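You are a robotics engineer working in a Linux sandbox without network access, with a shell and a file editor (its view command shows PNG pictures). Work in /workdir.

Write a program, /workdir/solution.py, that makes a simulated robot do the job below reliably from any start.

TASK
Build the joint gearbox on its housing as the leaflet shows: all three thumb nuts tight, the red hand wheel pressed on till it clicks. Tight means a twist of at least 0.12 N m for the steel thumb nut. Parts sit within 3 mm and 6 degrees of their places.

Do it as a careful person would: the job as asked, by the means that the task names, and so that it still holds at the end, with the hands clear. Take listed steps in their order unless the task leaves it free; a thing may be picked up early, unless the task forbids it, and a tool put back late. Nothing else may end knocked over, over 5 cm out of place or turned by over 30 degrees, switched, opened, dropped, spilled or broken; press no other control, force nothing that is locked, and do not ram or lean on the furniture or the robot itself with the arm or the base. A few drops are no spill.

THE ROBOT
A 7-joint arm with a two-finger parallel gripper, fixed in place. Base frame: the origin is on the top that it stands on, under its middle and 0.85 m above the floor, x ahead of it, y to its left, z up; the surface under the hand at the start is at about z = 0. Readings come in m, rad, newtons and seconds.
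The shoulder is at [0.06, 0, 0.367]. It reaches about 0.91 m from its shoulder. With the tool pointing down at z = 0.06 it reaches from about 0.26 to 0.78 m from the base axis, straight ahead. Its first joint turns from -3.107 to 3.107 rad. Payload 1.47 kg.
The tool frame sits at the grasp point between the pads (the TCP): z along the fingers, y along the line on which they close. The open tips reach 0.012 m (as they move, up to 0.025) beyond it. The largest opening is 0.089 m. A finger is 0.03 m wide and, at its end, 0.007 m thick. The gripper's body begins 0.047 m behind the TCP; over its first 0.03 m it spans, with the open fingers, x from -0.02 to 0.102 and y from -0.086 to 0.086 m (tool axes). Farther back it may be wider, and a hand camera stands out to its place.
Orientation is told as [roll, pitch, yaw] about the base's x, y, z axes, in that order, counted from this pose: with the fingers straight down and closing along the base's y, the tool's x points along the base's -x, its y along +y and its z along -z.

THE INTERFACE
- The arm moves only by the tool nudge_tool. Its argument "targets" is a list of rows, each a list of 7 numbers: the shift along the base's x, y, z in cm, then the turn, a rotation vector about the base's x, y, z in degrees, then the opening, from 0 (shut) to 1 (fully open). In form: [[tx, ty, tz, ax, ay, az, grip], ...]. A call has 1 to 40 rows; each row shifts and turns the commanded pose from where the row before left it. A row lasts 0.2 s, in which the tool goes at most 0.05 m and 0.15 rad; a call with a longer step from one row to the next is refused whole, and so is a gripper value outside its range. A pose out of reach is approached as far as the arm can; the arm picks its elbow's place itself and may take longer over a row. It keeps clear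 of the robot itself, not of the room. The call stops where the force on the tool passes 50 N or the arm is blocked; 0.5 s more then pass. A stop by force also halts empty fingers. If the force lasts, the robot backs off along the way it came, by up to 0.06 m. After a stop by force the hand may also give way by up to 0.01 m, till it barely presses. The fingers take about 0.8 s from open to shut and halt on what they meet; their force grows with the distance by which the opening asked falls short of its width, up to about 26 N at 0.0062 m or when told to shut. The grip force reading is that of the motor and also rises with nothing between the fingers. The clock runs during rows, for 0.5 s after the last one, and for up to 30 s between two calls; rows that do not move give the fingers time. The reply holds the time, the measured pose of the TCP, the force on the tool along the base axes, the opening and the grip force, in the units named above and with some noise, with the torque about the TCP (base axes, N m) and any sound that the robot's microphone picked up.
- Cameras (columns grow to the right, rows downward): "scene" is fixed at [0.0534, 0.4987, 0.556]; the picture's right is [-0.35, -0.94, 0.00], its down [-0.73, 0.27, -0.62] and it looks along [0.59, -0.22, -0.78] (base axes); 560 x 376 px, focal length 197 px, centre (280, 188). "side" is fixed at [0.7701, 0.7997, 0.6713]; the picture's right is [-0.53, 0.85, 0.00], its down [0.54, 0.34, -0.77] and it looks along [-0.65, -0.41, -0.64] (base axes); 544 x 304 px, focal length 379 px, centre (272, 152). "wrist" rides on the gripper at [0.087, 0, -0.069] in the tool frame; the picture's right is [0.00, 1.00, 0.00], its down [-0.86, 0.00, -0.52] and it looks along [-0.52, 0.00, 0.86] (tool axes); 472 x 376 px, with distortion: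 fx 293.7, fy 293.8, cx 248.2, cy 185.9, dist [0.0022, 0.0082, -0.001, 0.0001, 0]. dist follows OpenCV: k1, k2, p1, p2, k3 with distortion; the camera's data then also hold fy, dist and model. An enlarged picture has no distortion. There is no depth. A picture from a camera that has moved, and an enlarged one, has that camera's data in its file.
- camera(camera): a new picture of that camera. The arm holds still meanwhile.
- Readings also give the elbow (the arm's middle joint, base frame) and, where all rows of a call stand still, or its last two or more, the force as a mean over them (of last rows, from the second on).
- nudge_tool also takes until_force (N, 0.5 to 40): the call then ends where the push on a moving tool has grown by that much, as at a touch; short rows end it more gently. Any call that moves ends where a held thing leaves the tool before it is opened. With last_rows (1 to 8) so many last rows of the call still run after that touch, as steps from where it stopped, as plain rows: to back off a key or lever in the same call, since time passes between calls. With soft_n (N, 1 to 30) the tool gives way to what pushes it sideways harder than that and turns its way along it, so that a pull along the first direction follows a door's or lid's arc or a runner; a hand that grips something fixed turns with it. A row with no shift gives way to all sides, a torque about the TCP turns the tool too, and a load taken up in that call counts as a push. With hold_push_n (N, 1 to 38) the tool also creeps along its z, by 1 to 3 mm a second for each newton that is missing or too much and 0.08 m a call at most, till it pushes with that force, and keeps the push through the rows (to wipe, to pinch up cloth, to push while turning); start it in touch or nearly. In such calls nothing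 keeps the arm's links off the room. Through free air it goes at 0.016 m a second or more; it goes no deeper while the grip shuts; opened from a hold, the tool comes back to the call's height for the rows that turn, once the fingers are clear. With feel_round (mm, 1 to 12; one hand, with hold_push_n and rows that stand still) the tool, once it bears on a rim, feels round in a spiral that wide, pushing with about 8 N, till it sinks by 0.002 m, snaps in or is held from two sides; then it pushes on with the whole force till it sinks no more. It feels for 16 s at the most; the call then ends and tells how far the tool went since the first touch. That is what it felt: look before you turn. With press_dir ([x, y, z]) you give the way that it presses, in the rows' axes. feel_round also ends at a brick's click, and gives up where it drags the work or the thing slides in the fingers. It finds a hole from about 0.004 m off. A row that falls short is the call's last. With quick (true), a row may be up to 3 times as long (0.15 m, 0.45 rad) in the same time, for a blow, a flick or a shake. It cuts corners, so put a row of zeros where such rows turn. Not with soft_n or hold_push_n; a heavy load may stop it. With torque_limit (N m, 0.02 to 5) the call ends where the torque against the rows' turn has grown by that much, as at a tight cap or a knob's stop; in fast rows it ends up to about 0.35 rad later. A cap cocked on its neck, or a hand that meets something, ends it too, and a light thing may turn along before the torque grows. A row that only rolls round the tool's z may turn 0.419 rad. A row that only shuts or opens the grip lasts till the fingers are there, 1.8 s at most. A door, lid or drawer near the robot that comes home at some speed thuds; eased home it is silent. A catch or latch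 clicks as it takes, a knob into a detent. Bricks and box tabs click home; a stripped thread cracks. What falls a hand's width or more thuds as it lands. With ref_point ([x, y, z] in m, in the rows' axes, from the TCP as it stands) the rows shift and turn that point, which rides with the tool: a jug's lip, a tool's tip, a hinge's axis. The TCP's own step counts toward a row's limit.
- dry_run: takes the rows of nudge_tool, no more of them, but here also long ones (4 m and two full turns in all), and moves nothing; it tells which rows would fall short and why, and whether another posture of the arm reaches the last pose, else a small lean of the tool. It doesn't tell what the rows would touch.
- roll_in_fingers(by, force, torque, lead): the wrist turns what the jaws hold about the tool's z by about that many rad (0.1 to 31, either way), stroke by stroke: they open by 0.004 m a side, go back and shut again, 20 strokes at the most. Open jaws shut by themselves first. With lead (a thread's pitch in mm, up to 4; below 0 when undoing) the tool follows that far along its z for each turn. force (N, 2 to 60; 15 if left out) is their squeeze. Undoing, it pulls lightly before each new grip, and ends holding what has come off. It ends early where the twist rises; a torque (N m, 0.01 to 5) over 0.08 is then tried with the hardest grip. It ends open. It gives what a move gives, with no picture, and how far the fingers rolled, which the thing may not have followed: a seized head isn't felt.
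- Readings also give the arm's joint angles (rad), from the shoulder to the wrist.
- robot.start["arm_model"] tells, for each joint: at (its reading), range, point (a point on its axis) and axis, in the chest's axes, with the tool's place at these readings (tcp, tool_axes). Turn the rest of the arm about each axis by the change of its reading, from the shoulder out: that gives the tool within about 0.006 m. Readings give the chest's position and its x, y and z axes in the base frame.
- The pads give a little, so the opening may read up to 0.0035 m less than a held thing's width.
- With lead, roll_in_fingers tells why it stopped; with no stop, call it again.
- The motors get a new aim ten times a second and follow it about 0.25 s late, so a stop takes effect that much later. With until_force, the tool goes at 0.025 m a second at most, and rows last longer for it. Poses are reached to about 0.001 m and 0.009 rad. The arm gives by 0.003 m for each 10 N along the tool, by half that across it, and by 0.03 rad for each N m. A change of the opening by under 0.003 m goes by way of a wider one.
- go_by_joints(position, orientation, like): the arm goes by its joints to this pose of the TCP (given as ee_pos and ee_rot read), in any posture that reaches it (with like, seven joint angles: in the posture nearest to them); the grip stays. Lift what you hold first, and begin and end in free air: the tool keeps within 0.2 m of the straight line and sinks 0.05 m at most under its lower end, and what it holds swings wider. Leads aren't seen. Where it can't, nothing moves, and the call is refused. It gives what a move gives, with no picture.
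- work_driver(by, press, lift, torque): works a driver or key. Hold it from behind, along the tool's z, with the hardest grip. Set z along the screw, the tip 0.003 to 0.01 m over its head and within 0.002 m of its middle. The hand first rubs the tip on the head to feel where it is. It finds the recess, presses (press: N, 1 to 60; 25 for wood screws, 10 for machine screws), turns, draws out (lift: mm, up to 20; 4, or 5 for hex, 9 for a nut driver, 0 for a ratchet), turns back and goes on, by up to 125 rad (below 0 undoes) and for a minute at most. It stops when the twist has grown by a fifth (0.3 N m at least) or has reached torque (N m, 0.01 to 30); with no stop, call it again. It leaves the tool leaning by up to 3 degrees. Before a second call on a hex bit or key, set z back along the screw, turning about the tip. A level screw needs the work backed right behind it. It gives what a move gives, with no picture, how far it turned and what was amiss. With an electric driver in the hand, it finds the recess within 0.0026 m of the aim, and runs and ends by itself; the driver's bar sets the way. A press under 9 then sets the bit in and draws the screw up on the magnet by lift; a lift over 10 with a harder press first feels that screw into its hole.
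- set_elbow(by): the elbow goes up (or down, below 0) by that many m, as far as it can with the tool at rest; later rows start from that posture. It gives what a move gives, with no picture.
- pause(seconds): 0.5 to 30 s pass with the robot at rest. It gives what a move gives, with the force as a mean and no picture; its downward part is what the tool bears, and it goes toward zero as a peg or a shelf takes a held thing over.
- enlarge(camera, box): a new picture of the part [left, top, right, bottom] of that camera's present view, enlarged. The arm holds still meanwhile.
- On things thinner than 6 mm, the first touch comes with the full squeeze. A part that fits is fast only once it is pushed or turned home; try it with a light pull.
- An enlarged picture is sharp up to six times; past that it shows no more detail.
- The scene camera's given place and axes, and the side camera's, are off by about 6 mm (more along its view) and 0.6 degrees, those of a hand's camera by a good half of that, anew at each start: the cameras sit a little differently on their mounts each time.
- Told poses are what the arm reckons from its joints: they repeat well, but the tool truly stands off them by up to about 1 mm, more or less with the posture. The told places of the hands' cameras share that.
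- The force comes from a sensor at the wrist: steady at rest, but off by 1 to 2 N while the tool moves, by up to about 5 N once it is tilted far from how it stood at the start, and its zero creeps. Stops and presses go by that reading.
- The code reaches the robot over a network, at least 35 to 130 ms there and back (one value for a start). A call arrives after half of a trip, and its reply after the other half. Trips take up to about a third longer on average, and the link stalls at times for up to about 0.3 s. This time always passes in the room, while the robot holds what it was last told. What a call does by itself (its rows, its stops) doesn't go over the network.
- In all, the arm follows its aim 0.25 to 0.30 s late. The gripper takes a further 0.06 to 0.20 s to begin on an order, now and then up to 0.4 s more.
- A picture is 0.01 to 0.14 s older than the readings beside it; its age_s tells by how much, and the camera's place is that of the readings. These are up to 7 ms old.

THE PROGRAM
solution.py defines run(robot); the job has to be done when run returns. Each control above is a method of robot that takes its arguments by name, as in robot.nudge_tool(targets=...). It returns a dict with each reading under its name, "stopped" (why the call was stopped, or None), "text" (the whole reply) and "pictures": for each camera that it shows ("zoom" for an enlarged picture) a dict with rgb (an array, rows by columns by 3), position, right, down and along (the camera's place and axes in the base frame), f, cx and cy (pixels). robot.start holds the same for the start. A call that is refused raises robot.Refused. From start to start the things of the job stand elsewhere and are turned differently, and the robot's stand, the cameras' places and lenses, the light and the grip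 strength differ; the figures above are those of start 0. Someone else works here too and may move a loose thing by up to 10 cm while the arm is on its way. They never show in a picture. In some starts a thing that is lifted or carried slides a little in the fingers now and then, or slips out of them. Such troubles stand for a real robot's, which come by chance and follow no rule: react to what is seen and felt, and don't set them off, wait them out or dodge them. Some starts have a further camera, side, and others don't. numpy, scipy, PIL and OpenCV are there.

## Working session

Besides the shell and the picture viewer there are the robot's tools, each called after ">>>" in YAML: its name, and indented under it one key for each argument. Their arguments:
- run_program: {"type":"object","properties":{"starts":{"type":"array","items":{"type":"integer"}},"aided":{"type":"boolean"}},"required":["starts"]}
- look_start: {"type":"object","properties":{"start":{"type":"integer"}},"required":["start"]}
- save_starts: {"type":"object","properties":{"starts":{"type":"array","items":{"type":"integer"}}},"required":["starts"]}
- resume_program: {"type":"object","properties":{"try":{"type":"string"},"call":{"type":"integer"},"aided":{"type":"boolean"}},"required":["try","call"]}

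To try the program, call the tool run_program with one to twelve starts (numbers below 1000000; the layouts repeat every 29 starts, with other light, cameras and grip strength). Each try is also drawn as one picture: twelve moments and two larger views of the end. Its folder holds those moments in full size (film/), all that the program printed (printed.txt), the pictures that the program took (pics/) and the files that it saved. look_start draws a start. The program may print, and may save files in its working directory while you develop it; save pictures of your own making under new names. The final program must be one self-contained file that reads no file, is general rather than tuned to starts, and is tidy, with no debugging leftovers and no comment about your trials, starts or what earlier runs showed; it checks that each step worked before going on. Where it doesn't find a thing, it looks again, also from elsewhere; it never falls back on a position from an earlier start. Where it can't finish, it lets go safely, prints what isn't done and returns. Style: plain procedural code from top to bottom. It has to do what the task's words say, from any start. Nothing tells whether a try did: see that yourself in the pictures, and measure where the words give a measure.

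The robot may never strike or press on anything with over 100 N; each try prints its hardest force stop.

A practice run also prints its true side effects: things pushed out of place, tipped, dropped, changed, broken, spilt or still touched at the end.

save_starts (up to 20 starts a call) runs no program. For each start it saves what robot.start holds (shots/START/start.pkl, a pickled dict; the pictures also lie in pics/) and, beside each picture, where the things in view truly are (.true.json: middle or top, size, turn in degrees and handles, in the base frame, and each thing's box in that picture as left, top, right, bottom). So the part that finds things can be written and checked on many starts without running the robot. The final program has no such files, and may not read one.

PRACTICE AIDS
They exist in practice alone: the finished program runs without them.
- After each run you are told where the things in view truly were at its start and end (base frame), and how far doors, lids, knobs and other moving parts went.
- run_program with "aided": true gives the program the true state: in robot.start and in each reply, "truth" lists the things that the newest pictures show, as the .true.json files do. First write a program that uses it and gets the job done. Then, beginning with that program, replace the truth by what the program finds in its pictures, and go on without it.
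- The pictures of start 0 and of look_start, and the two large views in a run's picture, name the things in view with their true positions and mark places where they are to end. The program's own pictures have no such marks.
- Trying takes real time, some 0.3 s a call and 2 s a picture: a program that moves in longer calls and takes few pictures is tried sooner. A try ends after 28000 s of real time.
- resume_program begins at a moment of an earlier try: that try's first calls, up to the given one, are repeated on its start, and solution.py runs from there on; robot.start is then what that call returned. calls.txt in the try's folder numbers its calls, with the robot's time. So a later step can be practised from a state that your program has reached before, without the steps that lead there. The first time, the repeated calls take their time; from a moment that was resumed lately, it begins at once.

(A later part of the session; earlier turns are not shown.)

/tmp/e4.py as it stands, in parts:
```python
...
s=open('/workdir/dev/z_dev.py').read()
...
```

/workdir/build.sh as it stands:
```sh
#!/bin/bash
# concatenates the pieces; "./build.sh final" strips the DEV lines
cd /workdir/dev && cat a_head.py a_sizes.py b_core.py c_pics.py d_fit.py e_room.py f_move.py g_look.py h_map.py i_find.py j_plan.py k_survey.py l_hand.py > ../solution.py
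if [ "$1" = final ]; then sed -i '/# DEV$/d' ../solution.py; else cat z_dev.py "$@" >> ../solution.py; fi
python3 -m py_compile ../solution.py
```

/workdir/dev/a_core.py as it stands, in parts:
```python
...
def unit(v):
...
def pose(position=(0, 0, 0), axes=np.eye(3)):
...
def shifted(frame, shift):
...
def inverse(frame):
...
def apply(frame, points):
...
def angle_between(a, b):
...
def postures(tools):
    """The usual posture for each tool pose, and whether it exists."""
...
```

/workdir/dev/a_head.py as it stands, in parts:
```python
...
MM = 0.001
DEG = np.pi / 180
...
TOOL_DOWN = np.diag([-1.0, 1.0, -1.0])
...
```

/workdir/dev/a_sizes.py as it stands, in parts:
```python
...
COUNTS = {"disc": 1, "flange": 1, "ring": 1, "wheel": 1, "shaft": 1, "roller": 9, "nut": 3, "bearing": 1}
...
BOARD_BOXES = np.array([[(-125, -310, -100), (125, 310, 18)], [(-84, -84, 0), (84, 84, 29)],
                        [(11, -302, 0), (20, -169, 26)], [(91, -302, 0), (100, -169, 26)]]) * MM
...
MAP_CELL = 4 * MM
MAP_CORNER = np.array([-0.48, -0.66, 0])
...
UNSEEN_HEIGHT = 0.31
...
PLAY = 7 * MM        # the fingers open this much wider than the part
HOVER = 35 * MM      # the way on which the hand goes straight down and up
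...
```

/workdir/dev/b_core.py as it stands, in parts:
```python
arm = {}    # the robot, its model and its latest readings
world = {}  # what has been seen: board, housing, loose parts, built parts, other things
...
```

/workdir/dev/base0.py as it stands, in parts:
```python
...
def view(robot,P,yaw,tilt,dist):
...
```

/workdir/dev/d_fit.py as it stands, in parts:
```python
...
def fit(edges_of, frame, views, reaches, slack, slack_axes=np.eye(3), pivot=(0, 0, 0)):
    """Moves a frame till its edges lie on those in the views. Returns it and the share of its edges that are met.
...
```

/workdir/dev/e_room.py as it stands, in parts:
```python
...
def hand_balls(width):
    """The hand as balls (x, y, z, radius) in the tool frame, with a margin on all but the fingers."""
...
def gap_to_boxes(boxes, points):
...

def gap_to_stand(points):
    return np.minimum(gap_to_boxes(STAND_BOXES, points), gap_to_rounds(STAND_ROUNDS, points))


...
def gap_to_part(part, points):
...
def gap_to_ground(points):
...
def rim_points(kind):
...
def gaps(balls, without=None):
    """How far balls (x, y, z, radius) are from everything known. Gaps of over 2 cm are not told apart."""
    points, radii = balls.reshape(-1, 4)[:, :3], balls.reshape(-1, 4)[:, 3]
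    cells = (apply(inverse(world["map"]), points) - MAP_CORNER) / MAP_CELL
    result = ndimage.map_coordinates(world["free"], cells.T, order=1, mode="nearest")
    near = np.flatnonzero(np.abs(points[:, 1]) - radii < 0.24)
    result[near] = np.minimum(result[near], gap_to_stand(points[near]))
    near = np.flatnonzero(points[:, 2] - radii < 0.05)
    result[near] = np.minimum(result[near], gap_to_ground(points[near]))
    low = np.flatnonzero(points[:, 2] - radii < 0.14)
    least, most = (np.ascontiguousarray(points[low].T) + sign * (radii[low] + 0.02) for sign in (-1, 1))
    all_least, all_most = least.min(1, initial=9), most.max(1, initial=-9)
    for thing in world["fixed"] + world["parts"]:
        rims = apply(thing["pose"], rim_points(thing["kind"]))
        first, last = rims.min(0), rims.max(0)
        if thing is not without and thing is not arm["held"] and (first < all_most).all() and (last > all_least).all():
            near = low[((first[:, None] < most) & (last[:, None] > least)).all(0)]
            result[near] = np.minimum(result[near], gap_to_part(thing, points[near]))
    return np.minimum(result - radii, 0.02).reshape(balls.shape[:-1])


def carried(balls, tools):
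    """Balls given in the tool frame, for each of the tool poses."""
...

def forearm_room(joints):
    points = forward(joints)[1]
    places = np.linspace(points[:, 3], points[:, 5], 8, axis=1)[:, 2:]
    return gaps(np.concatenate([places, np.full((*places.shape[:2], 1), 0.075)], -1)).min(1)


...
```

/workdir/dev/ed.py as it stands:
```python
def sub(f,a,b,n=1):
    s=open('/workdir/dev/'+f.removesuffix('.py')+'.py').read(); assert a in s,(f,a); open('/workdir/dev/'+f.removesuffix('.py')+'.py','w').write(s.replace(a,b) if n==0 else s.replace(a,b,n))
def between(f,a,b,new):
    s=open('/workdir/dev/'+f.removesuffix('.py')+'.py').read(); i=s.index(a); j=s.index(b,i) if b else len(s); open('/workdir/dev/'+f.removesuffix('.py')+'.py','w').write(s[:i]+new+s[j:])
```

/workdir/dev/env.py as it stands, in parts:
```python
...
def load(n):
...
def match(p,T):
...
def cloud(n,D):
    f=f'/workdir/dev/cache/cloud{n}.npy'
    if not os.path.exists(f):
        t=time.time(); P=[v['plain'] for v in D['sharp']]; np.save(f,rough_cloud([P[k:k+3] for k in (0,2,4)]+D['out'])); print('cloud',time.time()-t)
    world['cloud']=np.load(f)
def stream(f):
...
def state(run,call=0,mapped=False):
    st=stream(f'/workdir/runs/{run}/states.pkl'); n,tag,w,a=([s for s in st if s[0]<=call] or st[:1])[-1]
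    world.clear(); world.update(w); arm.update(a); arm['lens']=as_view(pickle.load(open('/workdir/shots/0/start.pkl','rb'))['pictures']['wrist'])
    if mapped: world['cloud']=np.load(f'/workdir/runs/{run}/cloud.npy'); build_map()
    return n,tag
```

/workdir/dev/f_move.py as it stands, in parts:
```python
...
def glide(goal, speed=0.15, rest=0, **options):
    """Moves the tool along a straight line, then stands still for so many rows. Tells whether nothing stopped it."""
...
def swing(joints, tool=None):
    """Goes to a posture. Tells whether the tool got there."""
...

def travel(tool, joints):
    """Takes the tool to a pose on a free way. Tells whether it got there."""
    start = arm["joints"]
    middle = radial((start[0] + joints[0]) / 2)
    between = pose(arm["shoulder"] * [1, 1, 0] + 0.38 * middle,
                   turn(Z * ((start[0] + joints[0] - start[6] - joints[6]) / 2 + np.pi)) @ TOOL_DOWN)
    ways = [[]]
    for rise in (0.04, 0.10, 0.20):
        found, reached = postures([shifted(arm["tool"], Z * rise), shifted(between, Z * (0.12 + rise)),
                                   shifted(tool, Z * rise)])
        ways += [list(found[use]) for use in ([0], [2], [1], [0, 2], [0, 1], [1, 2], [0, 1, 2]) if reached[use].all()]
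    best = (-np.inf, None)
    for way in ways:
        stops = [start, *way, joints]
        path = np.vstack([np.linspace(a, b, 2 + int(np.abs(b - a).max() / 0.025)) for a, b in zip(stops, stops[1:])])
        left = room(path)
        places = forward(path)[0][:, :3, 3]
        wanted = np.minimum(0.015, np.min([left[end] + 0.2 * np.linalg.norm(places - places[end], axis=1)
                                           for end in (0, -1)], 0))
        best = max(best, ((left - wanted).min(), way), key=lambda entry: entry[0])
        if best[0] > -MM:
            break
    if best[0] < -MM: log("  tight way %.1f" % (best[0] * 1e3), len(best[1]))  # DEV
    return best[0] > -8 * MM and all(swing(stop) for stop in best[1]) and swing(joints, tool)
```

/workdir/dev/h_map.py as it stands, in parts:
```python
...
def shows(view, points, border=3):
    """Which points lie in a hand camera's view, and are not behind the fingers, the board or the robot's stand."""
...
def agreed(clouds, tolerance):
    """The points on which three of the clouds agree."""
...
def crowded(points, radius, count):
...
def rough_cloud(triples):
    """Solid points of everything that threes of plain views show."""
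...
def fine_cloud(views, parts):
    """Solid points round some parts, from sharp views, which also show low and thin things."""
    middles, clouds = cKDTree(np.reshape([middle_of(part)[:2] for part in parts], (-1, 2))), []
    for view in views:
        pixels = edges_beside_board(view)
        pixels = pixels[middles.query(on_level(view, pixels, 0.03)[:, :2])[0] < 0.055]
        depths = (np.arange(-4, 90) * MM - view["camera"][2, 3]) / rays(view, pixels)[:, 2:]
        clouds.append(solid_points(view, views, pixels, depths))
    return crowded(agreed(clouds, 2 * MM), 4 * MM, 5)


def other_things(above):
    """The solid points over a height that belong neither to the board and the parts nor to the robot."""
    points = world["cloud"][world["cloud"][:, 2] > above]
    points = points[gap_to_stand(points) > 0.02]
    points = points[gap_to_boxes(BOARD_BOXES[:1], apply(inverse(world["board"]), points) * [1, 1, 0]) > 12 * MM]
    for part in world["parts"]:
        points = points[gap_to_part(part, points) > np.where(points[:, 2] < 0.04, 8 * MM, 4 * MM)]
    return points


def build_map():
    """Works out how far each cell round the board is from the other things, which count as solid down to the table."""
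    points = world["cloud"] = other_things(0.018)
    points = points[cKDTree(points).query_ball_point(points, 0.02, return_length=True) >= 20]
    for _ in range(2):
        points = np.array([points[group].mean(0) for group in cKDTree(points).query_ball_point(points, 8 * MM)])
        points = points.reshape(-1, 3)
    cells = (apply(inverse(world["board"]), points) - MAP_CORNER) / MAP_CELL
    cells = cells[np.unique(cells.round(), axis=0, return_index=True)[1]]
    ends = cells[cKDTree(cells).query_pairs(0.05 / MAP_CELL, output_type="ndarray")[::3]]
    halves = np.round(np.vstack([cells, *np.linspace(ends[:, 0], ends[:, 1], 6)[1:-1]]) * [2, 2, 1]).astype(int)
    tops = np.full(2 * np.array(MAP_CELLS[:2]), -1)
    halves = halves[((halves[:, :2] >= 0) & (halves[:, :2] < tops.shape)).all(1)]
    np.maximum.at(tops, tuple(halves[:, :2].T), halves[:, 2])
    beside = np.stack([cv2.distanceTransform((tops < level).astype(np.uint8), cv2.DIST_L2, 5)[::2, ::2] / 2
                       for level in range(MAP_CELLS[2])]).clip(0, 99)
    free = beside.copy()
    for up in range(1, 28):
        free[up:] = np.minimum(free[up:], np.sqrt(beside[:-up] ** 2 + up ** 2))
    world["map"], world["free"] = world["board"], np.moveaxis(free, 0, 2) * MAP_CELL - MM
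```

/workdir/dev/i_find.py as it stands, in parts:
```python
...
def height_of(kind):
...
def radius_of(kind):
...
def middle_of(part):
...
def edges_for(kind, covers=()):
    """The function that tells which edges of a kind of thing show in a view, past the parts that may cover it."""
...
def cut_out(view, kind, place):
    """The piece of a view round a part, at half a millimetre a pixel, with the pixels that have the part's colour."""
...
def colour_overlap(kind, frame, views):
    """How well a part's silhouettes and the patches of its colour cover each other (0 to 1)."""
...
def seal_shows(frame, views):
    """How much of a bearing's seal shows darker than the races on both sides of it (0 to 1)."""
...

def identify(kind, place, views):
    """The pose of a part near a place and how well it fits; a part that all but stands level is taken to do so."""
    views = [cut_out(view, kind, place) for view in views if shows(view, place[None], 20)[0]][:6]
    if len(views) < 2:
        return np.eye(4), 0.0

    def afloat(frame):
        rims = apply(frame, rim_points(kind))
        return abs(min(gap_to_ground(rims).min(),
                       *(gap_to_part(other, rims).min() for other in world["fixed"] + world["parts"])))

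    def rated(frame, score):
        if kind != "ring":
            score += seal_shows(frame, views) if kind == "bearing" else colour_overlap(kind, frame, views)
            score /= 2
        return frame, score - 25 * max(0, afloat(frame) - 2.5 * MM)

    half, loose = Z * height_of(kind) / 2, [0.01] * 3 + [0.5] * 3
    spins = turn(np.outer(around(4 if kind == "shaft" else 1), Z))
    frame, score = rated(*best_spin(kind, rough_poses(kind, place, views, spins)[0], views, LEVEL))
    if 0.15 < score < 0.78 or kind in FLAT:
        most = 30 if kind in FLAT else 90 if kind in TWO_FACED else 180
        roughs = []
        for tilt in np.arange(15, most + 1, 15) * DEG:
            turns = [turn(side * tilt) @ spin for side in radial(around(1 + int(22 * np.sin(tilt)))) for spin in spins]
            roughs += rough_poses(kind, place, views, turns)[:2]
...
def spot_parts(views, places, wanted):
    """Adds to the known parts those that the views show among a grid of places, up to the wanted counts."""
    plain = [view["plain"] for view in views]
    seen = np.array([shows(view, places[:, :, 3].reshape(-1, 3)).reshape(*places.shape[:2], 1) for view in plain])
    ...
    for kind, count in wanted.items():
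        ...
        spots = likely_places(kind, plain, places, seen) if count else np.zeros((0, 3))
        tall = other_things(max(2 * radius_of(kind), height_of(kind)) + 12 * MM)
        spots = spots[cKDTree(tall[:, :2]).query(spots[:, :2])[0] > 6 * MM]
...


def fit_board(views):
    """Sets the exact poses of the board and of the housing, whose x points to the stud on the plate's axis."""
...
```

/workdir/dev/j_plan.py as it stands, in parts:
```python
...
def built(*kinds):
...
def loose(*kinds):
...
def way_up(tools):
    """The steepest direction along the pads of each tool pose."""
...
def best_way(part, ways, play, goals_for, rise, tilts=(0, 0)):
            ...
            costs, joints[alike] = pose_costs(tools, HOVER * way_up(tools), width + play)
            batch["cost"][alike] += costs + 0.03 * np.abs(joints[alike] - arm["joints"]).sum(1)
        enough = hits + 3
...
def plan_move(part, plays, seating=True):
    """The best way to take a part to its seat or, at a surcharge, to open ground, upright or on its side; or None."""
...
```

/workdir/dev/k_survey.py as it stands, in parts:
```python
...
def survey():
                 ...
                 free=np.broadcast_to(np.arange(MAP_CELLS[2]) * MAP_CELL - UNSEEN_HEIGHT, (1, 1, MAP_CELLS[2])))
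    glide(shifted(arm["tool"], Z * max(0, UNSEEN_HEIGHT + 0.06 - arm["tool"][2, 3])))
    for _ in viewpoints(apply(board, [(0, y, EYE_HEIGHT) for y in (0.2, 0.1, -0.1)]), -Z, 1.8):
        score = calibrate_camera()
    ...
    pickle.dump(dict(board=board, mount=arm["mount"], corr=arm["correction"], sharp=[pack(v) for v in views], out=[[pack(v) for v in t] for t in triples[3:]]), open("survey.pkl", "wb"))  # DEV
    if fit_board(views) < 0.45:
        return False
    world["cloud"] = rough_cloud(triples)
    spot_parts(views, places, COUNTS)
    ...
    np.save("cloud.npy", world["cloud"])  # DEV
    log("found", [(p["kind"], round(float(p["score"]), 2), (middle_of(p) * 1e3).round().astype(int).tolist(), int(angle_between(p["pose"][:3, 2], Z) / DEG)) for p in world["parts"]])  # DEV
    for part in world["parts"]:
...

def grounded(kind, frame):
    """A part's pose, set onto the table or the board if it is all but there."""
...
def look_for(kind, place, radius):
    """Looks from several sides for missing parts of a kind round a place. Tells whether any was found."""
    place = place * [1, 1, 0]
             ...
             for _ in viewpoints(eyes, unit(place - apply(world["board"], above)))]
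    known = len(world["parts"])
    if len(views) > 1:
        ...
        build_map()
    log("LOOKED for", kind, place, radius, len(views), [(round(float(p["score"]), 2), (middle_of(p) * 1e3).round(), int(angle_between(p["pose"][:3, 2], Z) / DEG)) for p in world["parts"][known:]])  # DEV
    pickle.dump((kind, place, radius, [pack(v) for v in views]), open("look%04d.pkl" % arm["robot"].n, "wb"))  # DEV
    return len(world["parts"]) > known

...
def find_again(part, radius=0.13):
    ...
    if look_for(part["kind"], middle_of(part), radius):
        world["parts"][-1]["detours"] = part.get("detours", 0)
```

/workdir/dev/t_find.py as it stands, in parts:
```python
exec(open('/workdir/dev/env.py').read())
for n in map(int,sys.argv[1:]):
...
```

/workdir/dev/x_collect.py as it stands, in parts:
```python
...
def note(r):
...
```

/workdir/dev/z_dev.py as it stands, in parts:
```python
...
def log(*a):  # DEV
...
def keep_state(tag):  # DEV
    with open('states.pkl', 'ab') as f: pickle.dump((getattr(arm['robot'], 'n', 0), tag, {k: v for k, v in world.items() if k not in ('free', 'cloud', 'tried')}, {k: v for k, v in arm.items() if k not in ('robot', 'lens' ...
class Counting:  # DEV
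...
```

```bash
cd /workdir && cat > dev/t_odd.py <<'E'
"""prints the moves of a run that were not plain"""
import sys,re
for run in sys.argv[1:]:
    L=open(f'/workdir/runs/{run}/log.txt').read().splitlines(); blocks=[[]]
    for l in L:
        if re.match(r'\d+\|\d+ (SHAFT|BEARING|DISC|ROLLER|RING|NUT|FLANGE|WHEEL|PUSH)',l): blocks.append([])
        blocks[-1].append(l)
    print('==',run,L[-1].split()[0],len(blocks)-1,'moves')
    for b in blocks:
        if not b: continue
        out=[];odd=False;n=0
        for l in b:
            t=l.split(); k=t[1] if len(t)>1 else ''
            num=lambda i:[float(x) for x in re.findall(r'\[(.*?)\]',l)[i].split()]
            if l is b[0] and b is not blocks[0]:
                out.append('%s %s(%s) %s'%(t[0].split('|')[0],k,','.join('%d'%x for x in num(0)),re.sub(r'\s+',' ',l.split(']')[1]).replace('tilt ','t').replace('lean ','l').replace('slant ','s').replace('cost ','c').strip())); odd|=k=='PUSH'
            elif k=='close': out.append('close%s'%t[3][1:]); odd|=float(t[3])<0.7
            elif k=='grip': e=num(1); out.append('g%s'%t[2]+('(%.0f,%.0f,%.0f)'%tuple(e) if abs(e[2])>1.5 else '')); odd|=abs(e[2])>1.5
            elif k=='hold':
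                d,r=num(0),num(1); big=float(t[3])<0.75 or max(map(abs,d))>1.5 or max(map(abs,r))>3; odd|=big
                out.append('h%s'%t[3][1:]+('(%s|%s)'%(','.join('%.0f'%x for x in d),','.join('%.0f'%x for x in r)) if big else ''))
            elif k=='sight':
                if float(t[2])<0.62: out.append('sight'+t[2][1:]); odd=True
            elif k=='over': out.append('o%s'%t[2]); n+=1; odd|=n>1
            elif k=='felt': out.append('FELT%s'%t[2])
            elif k=='seat': d=num(0); out.append('seat%s:%.1f'%(t[3][1:],d[2])+(' m'+t[-1] if float(t[-1])>0 else '')); odd|=float(t[3])<0.72 or float(t[-1])>=1 or (abs(d[2])>1.5 and t[2]!='nut')
            elif k=='true' and b is not blocks[0]: out.append('tu'+t[3])
            elif k=='stroke':
                tw=num(0)
                if len(tw)>1: out.append('s%s:%s'%(t[2],','.join('%d'%round(100*x) for x in tw))); odd|=not (4<=int(t[2])<=7 and sum(tw[-3:])>0.42)
            elif k in('LOOKED','SLIPPED','NO','EXCEPTION','tight','no','refused','GONE','TOUCHED'): out.append(re.sub(r'\s+',' ',re.sub(r'array|[(),]|\.(?=[ ,\]])','',l.split(' ',1)[1]))[:110 if k!='LOOKED' else 150]); odd=True
            elif k=='HEARD': out.append(t[-1].strip("']")); odd|='snap' not in l
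            elif k=='send' and ('reach' in l or 'left the' in l or 'blocked' in l or 'limit' in l.split('}')[-1]): out.append('<'+l.split(' w ')[1][5:70]+'>'); odd=True
        if odd: print(' ',' '.join(out))
E
python3 dev/t_odd.py 011_start{33,37,46,48,51} | cut -c1-330; for n in 43 54 49 57 40; do python3 dev/t_odd.py 011_start$n | grep -v -E "FLANGE|g2[012].[0-9]\(" | cut -c1-300; done
```

```text
== 011_start33 903|2825 26 moves
  154 SHAFT(159,140,7) t89 STAGE 90 l90 s1 c4.8 close.57 g11.9 LOOKED for shaft [0.34 0.52 0 ] 0.07 4 [0.84 [346 520 26] 93]
  188 SHAFT(81,209,25) t94 l53 s41 c4.0 close.92 g11.9 h.91 o0.3 tu0.53 tu0.54 tu0.56 tu0.38 seat.87:0.1 m1.4
  233 BEARING(92,-123,24) t0 l0 s0 c0.5 close.96 g31.7 h.98 o0.5 seat.85:0.2 LOOKED for disc [ 0.26 0.56 -0 ] 0.17 4 [] LOOKED for disc [ 0.26 0.31 -0 ] 0.17 4 [0.8 [196 165 28] 0]
  317 DISC(-68,-144,28) t0 l22 s23 c1.5 close.92 g39.9 <oints allow a turn about the tool's z of: [2.618, -3.491] / stopp>  SLIPPED [263.47 284.71 226.82] LOOKED for disc [0.26 0.28 0 ] 0.13 4 [0.85 [241 236 53] 34]
  357 DISC(-23,-73,52) t35 l7 s27 c1.8 close.51
  362 DISC(-21,-69,52) t37 l7 s29 c1.7 close.56 g40.3(0,-0,2)  tight way -4.5 1 h.89(-2,-0,3|-0,3,1) o11.6 h.91 o0.0 tu1.46 tu1.18 tu1.22 tu1.29 tu0.91 tu1.43 seat.93:-0.1 m1.0
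  474 ROLLER(-138,122,7) t89 l22 s66 c3.2 close.00 g13.9 h.98 o9.7 seat.94:9.2
  519 ROLLER(16,328,10) t0 l0 s0 c1.3 close.17 LOOKED for roller [0.28 0.64 0 ] 0.13 4 [0.67 [280 639 10] 0]
  571 ROLLER(63,325,10) t0 l0 s0 c1.6 close.38 LOOKED for roller [0.33 0.64 0 ] 0.13 4 [0.66 [327 637 10] 0]
  642 ROLLER(-86,322,7) t89 STAGE 90 l90 s1 c6.2 close.98 g13.9 LOOKED for roller [0.35 0.52 0 ] 0.07 4 [0.87 [354 521 25] 89]
  677 ROLLER(90,210,25) t89 l45 s44 c3.8 close.93 g13.9 h.97(-0,-0,-2|-0,-1,-0) o24.0 h.99 o18.7 seat.99:-0.2
  700 RING(54,-235,30) t0 l0 s0 c0.5 close.95 g26.4(-1,0,2) h.95 o0.1 seat.96:-0.2
== 011_start37 831|2885 22 moves
  174 BEARING(141,23,15) t90 STAGE 90 l90 s0 c5.0 close.96 g32.0 LOOKED for bearing [0.35 0.6 0 ] 0.07 4 [0.7 [346 598 34] 89]
  386 ROLLER(141,198,7) t89 STAGE 90 l90 s1 c5.7 close.95 g14.0 LOOKED for roller [0.17 0.54 0 ] 0.07 4 [0.9 [166 539 25] 89]
  440 ROLLER(-97,346,10) t0 l15 s15 c1.2 close.95 g13.7 h.94 o19.2 seat.98:0.0 NO PLAN roller [[0.47 0.59 0.01]] LOOKED for roller [0.47 0.59 0 ] 0.08 4 [0.54 [469 596 12] 52] NO PLAN roller [[0.47 0.6 0.01]] LOOKED for roller [0.47 0.6 0 ] 0.08 4 [0.43 [469 596 11] 54] NO PLAN roller [[0.47 0.6 0.01]] LOOKED for roller [0.47 0.
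  570 RING(54,-234,30) t0 l0 s0 c0.4 close.91 g26.5(-0,0,2) h.96 o0.1 seat.97:0.1
  635 NUT(-16,324,7) t0 l15 s15 c3.2 close.12 LOOKED for nut [0.25 0.73 0 ] 0.13 4 [0.72 [248 734 7] 0]
  667 NUT(-16,324,7) t0 l15 s15 c3.6 close.88 g21.1 h.89 o13.5 h.88 o13.6 FELT6.7 seat.92:6.3 s6:0,26,28,24 seat.89:0.5
  721 NUT(-160,292,10) t90 l38 s52 c1.8 close.93 g21.8 h.86 o12.7 h.94 o13.1 FELT6.6 seat.89:6.1 s6:-3,22,34,26 seat.87:0.4
  775 FLANGE(-70,-254,37) t0 l22 s23 c1.3 close.92 g27.7 h.91 o5.9 h.91 o5.6 FELT-1.0 seat.92:0.2
  802 WHEEL(4,-118,27) t0 l0 s0 c0.6 close.89 g33.9 h.86 o1.8 seat.88:1.8 snap seat.85:0.0
== 011_start46 782|2517 25 moves
  194 DISC(-136,20,24) t20 l0 s20 c0.7 close.87 g40.0 h.91 o0.2 tu2.10 tu1.34 tu0.87 tu1.30 tu0.83 tu0.75 seat.87:0.0 m1.1
  226 DISC(1,0,47) t0 l0 s0 c0.4 close.87 g40.0 h.90 o-0.2 tu0.67 tu0.80 tu1.40 tu1.08 tu0.80 tu1.48 seat.89:0.3 m1.1
  511 NUT(136,252,7) t0 l0 s0 c0.5 close.85 g21.6  SLIPPED [402.95 612.02 41.2 ] LOOKED for nut [0.4 0.61 0 ] 0.13 4 [0.82 [408 636 11] 82]
  549 NUT(-141,340,7) t0 l0 s0 c0.2 close.87 g28.8(0,0,5) LOOKED for nut [0.13 0.7 0 ] 0.13 4 [0.78 [126 701 7] 0]
  634 NUT(139,274,11) t89 STAGE 90 l90 s15 c6.1 close.94 g13.9 LOOKED for nut [0.35 0.55 0 ] 0.07 4 [0.86 [344 553 29] 91]
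  725 FLANGE(-70,-255,37) t0 l30 s30 c1.7 close.86 g27.1 h.87 o7.8 h.90 o7.6 FELT0.9 seat.89:0.4
== 011_start48 908|3238 28 moves
  225 ROLLER(114,3,28) t0 l0 s0 c0.7 close.92 g13.4 h.98(0,0,2|-0,-1,-0) o17.2 seat.97:0.2
  282 ROLLER(-110,151,28) t0 l0 s0 c0.7 close.13 LOOKED for roller [0.15 0.51 0 ] 0.13 4 [0.88 [251 534 28] 0]
  351 ROLLER(-105,201,28) t0 l0 s0 c0.7 close.95 g13.4 <oints allow a turn about the tool's z of: [1.745, -5.76] / stoppe>  SLIPPED [263.64 461.72 98.3 ] LOOKED for roller [0.26 0.46 0 ] 0.13 4 [0.83 [201 545 25] 87]
  431 ROLLER(75,293,28) t0 l0 s0 c0.8 close.93 g13.4 h.97 o18.4 seat.94:9.4
  499 RING(54,-234,30) t0 l0 s0 c0.5 close.81 g26.2 <oints allow a turn about the tool's z of: [4.189, -1.92] / stoppe>  SLIPPED [324.9 152.88 107.9 ] LOOKED for ring [0.32 0.15 0 ] 0.13 4 [0.93 [337 123 30] 0]
  605 NUT(11,246,25) t0 l0 s0 c0.3 close.89 g20.8 h.88 o7.0 seat.92:6.1 s6:-13,13,11,6,3,0,14 s7:-6,20,18,27 seat.85:0.7
  703 FLANGE(-70,-254,37) t0 l30 s30 c1.6 close.86 g27.2 h.84 o7.9 h.85 o8.4 FELT7.8 h.82 o8.1 FELT8.2
  742 FLANGE(71,217,37) t0 l0 s0 c0.2 close.83 g27.5 h.86 o8.1 h.90 o8.2 FELT6.7 h.90(0,0,2|0,0,1) o8.3 FELT8.3
  780 FLANGE(70,220,37) t0 l0 s0 c0.2 close.83 g26.9 <oints allow a turn about the tool's z of: [2.793, -4.189] / stopp>  SLIPPED [332.3 556.19 91.9 ] LOOKED for flange [0.33 0.56 0 ] 0.13 4 [0.91 [333 586 37] 0]
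  844 WHEEL(-165,-93,9) t180 STAGE 90 l150 s30 c6.8 close.77 g33.6 LOOKED for wheel [0.35 0.55 0 ] 0.07 4 [0.91 [344 547 35] 90]
== 011_start51 845|2637 27 moves
  177 BEARING(-134,63,16) t52 l0 s52 c1.4 close.97 g32.0 h.95 o11.5 h.99(0,0,0|-0,7,0) o0.8 seat.95:0.4
  269 ROLLER(147,7,10) t0 l0 s0 c0.8 close.88 g20.8(0,1,6) LOOKED for roller [0.41 0.37 0 ] 0.13 4 [0.73 [413 367 10] 0]
  362 ROLLER(-17,299,28) t0 l0 s0 c0.8 close.97 g13.5 <oints allow a turn about the tool's z of: [3.84, -3.665] / stoppe>  SLIPPED [316.57 359.41 118.6 ] LOOKED for roller [0.32 0.36 0 ] 0.13 4 [0.89 [325 468 28] 0]
  456 NUT(126,333,7) t0 STAGE 22 l15 s15 c9.9 close.86 g24.8(1,1,10) LOOKED for nut [0.39 0.69 0 ] 0.13 4 [0.82 [392 693 7] 0]
  492 NUT(125,334,7) t0 STAGE 22 l22 s22 c8.6 close.70 g24.8(0,-0,7) LOOKED for nut [0.39 0.69 0 ] 0.13 4 [0.8 [393 693 7] 0]
  546 ROLLER(95,331,6) t89 STAGE 90 l75 s15 c14.9 close.84 g27.1(1,-0,10) LOOKED for roller [0.36 0.69 0 ] 0.13 4 [0.88 [361 691 8] 86]
  582 ROLLER(94,332,7) t87 STAGE 90 l101 s15 c13.7 close.83 g13.9  tight way -3.4 1 LOOKED for roller [0.17 0.49 0 ] 0.07 4 [0.82 [166 488 25] 89]
== 011_start43 975|5688 27 moves
  154 SHAFT(151,82,6) t91 STAGE 90 l90 s1 c5.5 close.87 g12.1 LOOKED for shaft [0.21 0.54 0 ] 0.07 4 [0.84 [206 539 25] 91]
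  423 RING(54,-234,30) t0 l0 s0 c0.4 close.94 g26.4(-1,0,2) h.94(0,-0,2|-0,-0,0) o0.3 seat.95:0.1
== 011_start54 1143|6220 35 moves
  152 SHAFT(171,177,7) t94 STAGE 90 l98 s4 c5.3 close.90 g12.0 LOOKED for shaft [0.25 0.44 0 ] 0.07 4 [0.46 [259 443 31] 88]
  188 SHAFT(-6,133,31) t89 l45 s44 c2.1 close.61
  192 SHAFT(-6,131,31) t94 l38 s57 c2.2 close.52 g12.0 h.75(0,-0,-12|-1,-2,-0) o30.8 h.80 o30.8 FELT20.7 h.79(-0,0,3|-0,7,0) o20.6 FELT0.3 tu0.32 seat.69:-0.1 m2.8
  234 SHAFT(0,0,63) t0 l0 s0 c0.1 close.88 g12.0 h.81 o0.3 tu0.10 seat.86:-0.6 m1.1
  268 BEARING(21,-135,24) t0 l8 s8 c0.7 close.01 LOOKED for bearing [0.29 0.18 0 ] 0.13 4 [0.94 [344 181 24] 0]
  301 BEARING(78,-129,24) t0 l0 s0 c0.6 close.95 g31.6 h.98 o12.2 h.94 o12.0 FELT0.8 seat.89:0.3
  327 DISC(-68,-144,28) t0 l22 s22 c1.7 close.88 g40.8 h.87 o0.7 tu4.43 tu0.51 tu1.25 tu0.51 seat.88:-0.3 m1.0
  452 ROLLER(-122,194,28) t0 l0 s0 c0.7 close.99 g13.6 h.98 o18.1 seat.91:10.3
  502 ROLLER(146,215,10) t0 l0 s0 c0.8 close.95 g13.6 h.99 o17.8 seat.94:8.8
  711 NUT(-180,168,7) t0 l0 s0 c0.1 close.89 g20.8 h.83 o13.9 h.85 o7.1 seat.91:6.1 s6:-12,22,28,23 seat.88:0.3
== 011_start49 808|1878 23 moves
  154 SHAFT(-80,349,7) t93 STAGE 90 l112 s20 c6.7 close.79 g12.0 LOOKED for shaft [0.08 0.53 0 ] 0.07 4 [0.8 [ 76 528 7] 92]
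  231 DISC(-68,-145,28) t0 l0 s0 c0.9 close.91 g40.8 h.89 o1.1 tu1.25 tu1.00 tu1.92 tu0.57 tu0.46 seat.90:-0.4 m1.9
  324 ROLLER(-150,-2,8) t87 l52 s34 c2.9 close.86 g11.7(-1,1,2) <oints allow a turn about the tool's z of: [3.84, -2.618] / stoppe>  SLIPPED [116.17 405.3 20.33] LOOKED for roller [0.12 0.41 0 ] 0.13 4 [0.73 [126 398 7] 89]
  363 ROLLER(-139,-11,7) t90 STAGE 90 l90 s0 c6.6 close.98 g24.4 LOOKED for roller [0.08 0.46 0 ] 0.07 4 [0.81 [ 77 459 7] 89]
  452 ROLLER(-188,269,10) t0 l0 s0 c0.8 close.31 LOOKED for roller [0.08 0.68 0 ] 0.13 4 [0.64 [ 73 686 10] 0]
== 011_start57 718|1743 21 moves
  184 BEARING(142,117,15) t90 STAGE 90 l90 s0 c4.9 close.86 g32.0 LOOKED for bearing [0.07 0.53 0 ] 0.07 4 [0.54 [ 75 529 16] 88]
  216 BEARING(-189,121,15) t89 l52 s36 c6.5 close.77 g32.0 h.88(-3,-0,-3|0,3,-0) o0.5 seat.80:0.2
  324 ROLLER(-158,217,10) t0 l0 s0 c0.8 close.89 g14.0 h.88 o28.7 h.88 o28.2 FELT6.8 seat.85:0.3
== 011_start40 854|1855 24 moves
  193 DISC(-140,-31,23) t18 l0 s18 c1.5 close.81 <out of reach, approached as far as the arm can: row 2 (row 2: the> g48.0(-2,-3,25) LOOKED for disc [0.12 0.28 0 ] 0.13 4 [0.83 [124 278 24] 18]
  273 ROLLER(39,-143,28) t0 l0 s0 c1.2 close.96 g13.4 <oints allow a turn about the tool's z of: [1.745, -5.236] / stopp>  SLIPPED [307.61 179.49 70.8 ] LOOKED for roller [0.31 0.18 0 ] 0.13 4 [0.79 [304 166 28] 0]
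```

```bash
cd /workdir; cp -r dev old/dev_011; cat > /tmp/e.py <<'E'
exec(open('/workdir/dev/ed.py').read())
# ---- room
sub('e_room','''    cells = (apply(inverse(world["map"]), points) - MAP_CORNER) / MAP_CELL
    result = ndimage.map_coordinates(world["free"], cells.T, order=1, mode="nearest")
    near = np.flatnonzero(np.abs(points[:, 1]) - radii < 0.24)
    result[near] = np.minimum(result[near], gap_to_stand(points[near]))
''','''    result = gap_to_map(points)
    near = np.flatnonzero(np.abs(points[:, 1]) - radii < 0.25)
    result[near] = np.minimum(result[near], gap_to_stand(points[near]))
    result -= np.clip(0.7 * (result - radii), 0, 7 * MM)  # these two are known less well
''')
sub('e_room','def gap_to_stand','''def gap_to_map(points):
    cells = (apply(inverse(world["map"]), points) - MAP_CORNER) / MAP_CELL
    return ndimage.map_coordinates(world["free"], np.moveaxis(cells, -1, 0), order=1, mode="nearest")


def gap_to_stand''')
sub('e_room','def forearm_room','''def out_of_sight(part, tools):
    """Whether mapped things hide a part from the hand camera, for each tool pose."""
    eyes, middle = (tools @ arm["mount"])[:, :3, 3], middle_of(part)
    return (gap_to_map(middle + np.arange(12, 110, 5)[:, None, None] * MM * unit(eyes - middle)) < 2 * MM).any(0)


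def forearm_room''')
# ---- map
between('h_map','def other_things','    cells = (apply(inverse(world["board"]), points)','''def other_things(points, above, margin):
    """Of some solid points, those over a height that belong neither to the robot nor to the board and the parts."""
    points = points[(points[:, 2] > above) & (gap_to_stand(points) > 0.02)]
    points = points[gap_to_boxes(BOARD_BOXES[:1], apply(inverse(world["board"]), points) * [1, 1, 0]) > 12 * MM]
    for part in world["parts"]:
        points = points[gap_to_part(part, points) > np.where(points[:, 2] < 0.04, margin, 4 * MM)]
    return points


def build_map():
    """Works out how far each cell round the board is from the other things, which count as solid down to the table."""
    world["rough"] = other_things(world["rough"], 18 * MM, 8 * MM)
    world["fine"] = crowded(other_things(world["fine"], 7 * MM, 4 * MM), 4 * MM, 5)
    points = crowded(world["rough"], 0.02, 20)
    for _ in range(2):
        points = np.array([points[group].mean(0) for group in cKDTree(points).query_ball_point(points, 8 * MM)])
        points = points.reshape(-1, 3)
    points = np.vstack([points, world["fine"], world["felt"]])
''')
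sub('h_map','return crowded(agreed(clouds, 2 * MM), 4 * MM, 5)','return agreed(clouds, 2 * MM)')
sub('i_find','other_things(max(2 * radius_of(kind), height_of(kind)) + 12 * MM)','other_things(world["rough"], max(2 * radius_of(kind), height_of(kind)) + 12 * MM, 8 * MM)')
# ---- find: rating as a function of its own
between('i_find','def identify','    half, loose = Z','''def cut_outs(views, kind, place):
    return [cut_out(view, kind, place) for view in views if shows(view, place[None], 20)[0]][:6]


def rating(kind, frame, views, score):
    """How well a part fits some cut-outs, by the score of its edges and by its colour."""
    if kind == "ring":
        return score
    return (score + (seal_shows(frame, views) if kind == "bearing" else colour_overlap(kind, frame, views))) / 2


def is_gone(part, views):
    """Whether the views show that a part is no longer where it was."""
    kind = part["kind"]
    views = [view for view in cut_outs(views, kind, middle_of(part)) if not out_of_sight(part, view["tool"][None])[0]]
    if len(views) < 2:
        return False
    frame, score = fit(edges_for(kind), part["pose"], views, np.array([2, 1, 1]) * MM, [MM] * 3 + [1e-5] * 3)
    if "robot" in arm: world.setdefault("ratings", []).append((kind, round(rating(kind, frame, views, score), 2)))  # DEV
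    return rating(kind, frame, views, score) < 0.38


def identify(kind, place, views):
    """The pose of a part near a place and how well it fits; a part that all but stands level is taken to do so."""
    views = cut_outs(views, kind, place)
    if len(views) < 2:
        return np.eye(4), 0.0

    def afloat(frame):
        rims = apply(frame, rim_points(kind))
        return abs(min(gap_to_ground(rims).min(),
                       *(gap_to_part(other, rims).min() for other in world["fixed"] + world["parts"])))

    def rated(frame, score):
        return frame, rating(kind, frame, views, score) - 25 * max(0, afloat(frame) - 2.5 * MM)

''')
# ---- survey
sub('k_survey','''    glide(shifted(arm["tool"], Z * max(0, UNSEEN_HEIGHT + 0.06 - arm["tool"][2, 3])))
''','''    glide(shifted(arm["tool"], Z * max(0, UNSEEN_HEIGHT + 0.08 - arm["tool"][2, 3])))
    if abs(arm["joints"][2]) > 0.5:
        raise_elbow()
''')
sub('k_survey','    if fit_board(views) < 0.45:','    if len(views) < 4 or fit_board(views) < 0.45:')
between('k_survey','    world["cloud"] = rough_cloud','    log("found"','''    world.update(rough=rough_cloud(triples), felt=np.zeros((0, 3)))
    spot_parts(views, places, COUNTS)
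    world["fine"] = fine_cloud(views, loose())
    build_map()
    np.savez("cloud.npz", rough=world["rough"], fine=world["fine"])  # DEV
''')
between('k_survey','    known = len(world["parts"])','    log("LOOKED','''    if len(views) < 2:
        return False
    gone = [part for part in loose() if np.abs(middle_of(part) - place)[:2].max() < radius and is_gone(part, views)]
    world["parts"] = [part for part in world["parts"] if not any(part is other for other in gone)]
    log("  GONE" if gone else "  still", [p["kind"] for p in gone], world.pop("ratings", 0))  # DEV
    known = len(world["parts"])
    spot_parts(views, places, {other: COUNTS[other] - len(built(other) + loose(other)) for other in (kind, *COUNTS)})
    world["fine"] = np.vstack([world["fine"], fine_cloud(views, world["parts"][known:])])
    build_map()
    for part in world["parts"][known:]:
        part["pose"] = grounded(part["kind"], part["pose"])
''')
sub('k_survey','''[(round(float(p["score"]), 2), (middle_of(p) * 1e3).round(), int''','''[(p["kind"][0], round(float(p["score"]), 2), (middle_of(p) * 1e3).round(), int''')
sub('k_survey','    return len(world["parts"]) > known','    return any(part["kind"] == kind for part in world["parts"][known:])')
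sub('k_survey','world["parts"][-1]["detours"]','loose(part["kind"])[-1]["detours"]')
sub('k_survey','"""Looks from several sides for missing parts of a kind round a place. Tells whether any was found."""','"""Looks from several sides for the parts that are missing or have moved round a place. Tells if one is of a kind."""')
sub('z_dev',"('free', 'cloud', 'tried')","('free', 'rough', 'fine', 'tried')")
sub('f_move','def travel(','''def raise_elbow():
    """Brings the arm into its usual posture, with the tool where it is."""
    tool = arm["aim"]
    note(arm["robot"].set_elbow(by=0.2))
    swing(postures([tool])[0][0], tool)


def travel(''')
sub('f_move','''wanted = np.minimum(0.015, np.min([left[end] + 0.2 * np.linalg.norm(places - places[end], axis=1)
                                           for end in (0, -1)], 0))''','''wanted = np.min([left[end] + 0.15 * np.linalg.norm(places - places[end], axis=1) for end in (0, -1)], 0)
        wanted = np.minimum(wanted, 0.009 if arm["held"] else 0.013)''')
sub('j_plan','''            batch["cost"][alike] += costs + 0.03''','''            costs += 2 * out_of_sight(part, pose(Z * HOVER) @ tools)
            batch["cost"][alike] += costs + 0.03''')
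s=open('/workdir/dev/env.py').read()
s=s.replace("world['cloud']=np.load(f)","world['rough']=np.load(f); world['felt']=np.zeros((0,3))").replace("for k in (0,2,4)","for k in ((1,3,5) if len(P)==8 else (0,2,4))")
s=s.replace("    if mapped: world['cloud']=np.load(f'/workdir/runs/{run}/cloud.npy'); build_map()","    if mapped: world.update(np.load(f'/workdir/runs/{run}/cloud.npz')); world.setdefault('felt',np.zeros((0,3))); build_map()")
open('/workdir/dev/env.py','w').write(s)
E
python3 /tmp/e.py && ./build.sh && cat > /tmp/b.py <<'E'
exec(open('/workdir/dev/env.py').read())
for n in map(int,sys.argv[1:]):
    D=load(n); state(f'011_start{n}',0)
    np.savez(f'/workdir/runs/011_start{n}/cloud.npz',rough=np.load(f'/workdir/runs/011_start{n}/cloud.npy'),fine=fine_cloud(D['sharp'],loose()))
E
nproc; OMP_NUM_THREADS=2 python3 /tmp/b.py 29 33 37 40 43 46 48 49 51 54 57
cat > dev/t_gap.py <<'E'
"""plans for the parts in the far gap, with their clearance to a hand-made model of the wall and the hose"""
exec(open('/workdir/dev/env.py').read())
HOSE=np.vstack([np.linspace(a,b,40) for a,b in zip(*(lambda p:(p[:-1],p[1:]))(np.array([(10,352,58),(10,344,50),(10,340.5,42),(10.5,340,30),(12,342,21),(9,347,19),(20,349,20),(200,349,20)])))])*MM
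def truegap(tool,w):
    T=np.array([shifted(tool,s*HOVER*way_up(tool)) for s in np.linspace(0,1,18)]); b=carried(hand_balls(w),inverse(world['board'])@T).reshape(-1,4)
    return (cKDTree(HOSE).query(b[:,:3])[0]-b[:,3]-1.6*MM).reshape(18,-1).min(1),T
for run in sys.argv[1:]:
    t=time.time(); state(run,0,True); B=inverse(world['board']); print(run,'map %.1f'%(time.time()-t))
    arm['joints']=postures([pose([.27,.5,.2],TOOL_DOWN)])[0][0]
    for p in loose():
        L=apply(B,middle_of(p))*1e3
        if L[1]>312 and L[0]>-45:
          for k in range(5):
            t=time.time(); w=plan_move(p,[PLAY,PLAY/2]) or plan_move(p,[.8*MM])
            print('  ',p['kind'],L.round(),'t%.0f'%(angle_between(p['pose'][:3,2],Z)/DEG),end=' ')
            if not w: print('NONE %.0fs'%(time.time()-t)); break
            g,T=truegap(w['tool'],w['opening']); g2=truegap(w['tool'],w['width'])[0]; l=B@w['tool']
            print('tilts',w['tilts'] and round(w['tilts'][1]/DEG),'tcp',(l[:3,3]*1e3).round(),'z',l[:3,2].round(2),'x',l[:3,0].round(2),'play %.1f cost %.1f true %.1f shut %.1f  %.0fs'%((w['opening']-w['width'])*1e3,w['cost'],g.min()*1e3,g2.min()*1e3,time.time()-t))
            if g.min()>0 or not hasattr(S,'note_touch'): break
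            arm['tool']=T[np.flatnonzero(g<0)[-1]]; arm['width']=w['opening']; world['failed ways'].append(w['tool']); note_touch(); build_map()
E
export OMP_NUM_THREADS=1; (python3 dev/t_gap.py 011_start{29,33,37,40} > /tmp/o1 &  python3 dev/t_gap.py 011_start{43,46,49,51,57} > /tmp/o2; wait); cat /tmp/o1 /tmp/o2 | sed -E 's/ +/ /g'
```

```text
2
011_start29 map 1.9
 nut [ 53. 327. 11.] t90 tilts 90 tcp [ 53. 318. 31.] z [ 0. 0.71 -0.71] x [0. 0.71 0.71] play 7.0 cost 10.7 true 3.9 shut 3.7 4s
011_start33 map 2.1
 roller [ 63. 326. 10.] t0 tilts None tcp [ 63. 324. 37.] z [-0. 0.13 -0.99] x [0. 0.99 0.13] play 7.0 cost 3.6 true 4.7 shut 4.7 3s
 roller [ 16. 328. 10.] t0 tilts None tcp [ 16. 326. 29.] z [-0. -0. -1.] x [-0. -1. 0.] play 7.0 cost 3.9 true 2.5 shut -1.0 4s
011_start37 map 2.0
 nut [-17. 324. 7.] t0 tilts None tcp [-17. 316. 35.] z [ 0. 0.71 -0.71] x [-0. 0.71 0.71] play 7.0 cost 7.2 true 0.3 shut 3.2 5s
011_start40 map 1.9
 roller [ 0. 324. 8.] t86 tilts 90 tcp [ 0. 326. 28.] z [-0. 0.07 -1. ] x [ 0. -1. -0.07] play 7.0 cost 8.7 true -1.1 shut -1.2 4s
 roller [ 67. 330. 10.] t0 tilts None tcp [ 67. 327. 29.] z [ 0. -0. -1.] x [-0. -1. 0.] play 7.0 cost 3.4 true 4.4 shut 4.4 4s
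011_start43 map 1.9
 roller [ 74. 331. 10.] t0 tilts None tcp [ 74. 319. 37.] z [ 0. 0.38 -0.92] x [-0. 0.92 0.38] play 7.0 cost 5.0 true 4.7 shut 4.7 4s
011_start46 map 1.9
 roller [160. 319. 10.] t0 tilts None tcp [160. 310. 32.] z [ 0. 0.38 -0.92] x [-0. 0.92 0.38] play 7.0 cost 1.0 true 13.6 shut 13.6 1s
 roller [ 42. 329. 10.] t0 tilts None tcp [ 42. 323. 37.] z [ 0. 0.26 -0.97] x [-0. 0.97 0.26] play 7.0 cost 3.1 true 1.3 shut 3.0 3s
 roller [105. 332. 10.] t0 tilts None tcp [105. 323. 36.] z [ 0. 0.26 -0.97] x [ 0. -0.97 -0.26] play 7.0 cost 3.4 true 3.4 shut 3.5 3s
011_start49 map 1.8
 roller [138. 323. 10.] t0 tilts None tcp [127. 312. 32.] z [ 0.35 0.35 -0.87] x [-0.61 -0.61 -0.5 ] play 7.0 cost 2.2 true 4.1 shut 6.7 2s
011_start51 map 1.9
 roller [ 98. 332. 7.] t90 NONE 5s
 nut [126. 334. 7.] t0 tilts None tcp [126. 325. 30.] z [-0. 0.26 -0.97] x [-0. -0.97 -0.26] play 3.0 cost 5.3 true 1.6 shut 1.6 8s
011_start57 map 1.6
 roller [ 53. 318. 10.] t0 tilts None tcp [ 53. 319. 40.] z [ 0. 0.38 -0.92] x [-0. 0.92 0.38] play 7.0 cost 3.5 true 5.2 shut 5.2 3s
 roller [ -6. 325. 10.] t0 tilts None tcp [ -6. 313. 36.] z [ 0. 0.79 -0.61] x [-0. 0.61 0.79] play 7.0 cost 5.7 true -0.8 shut -0.9 5s
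```

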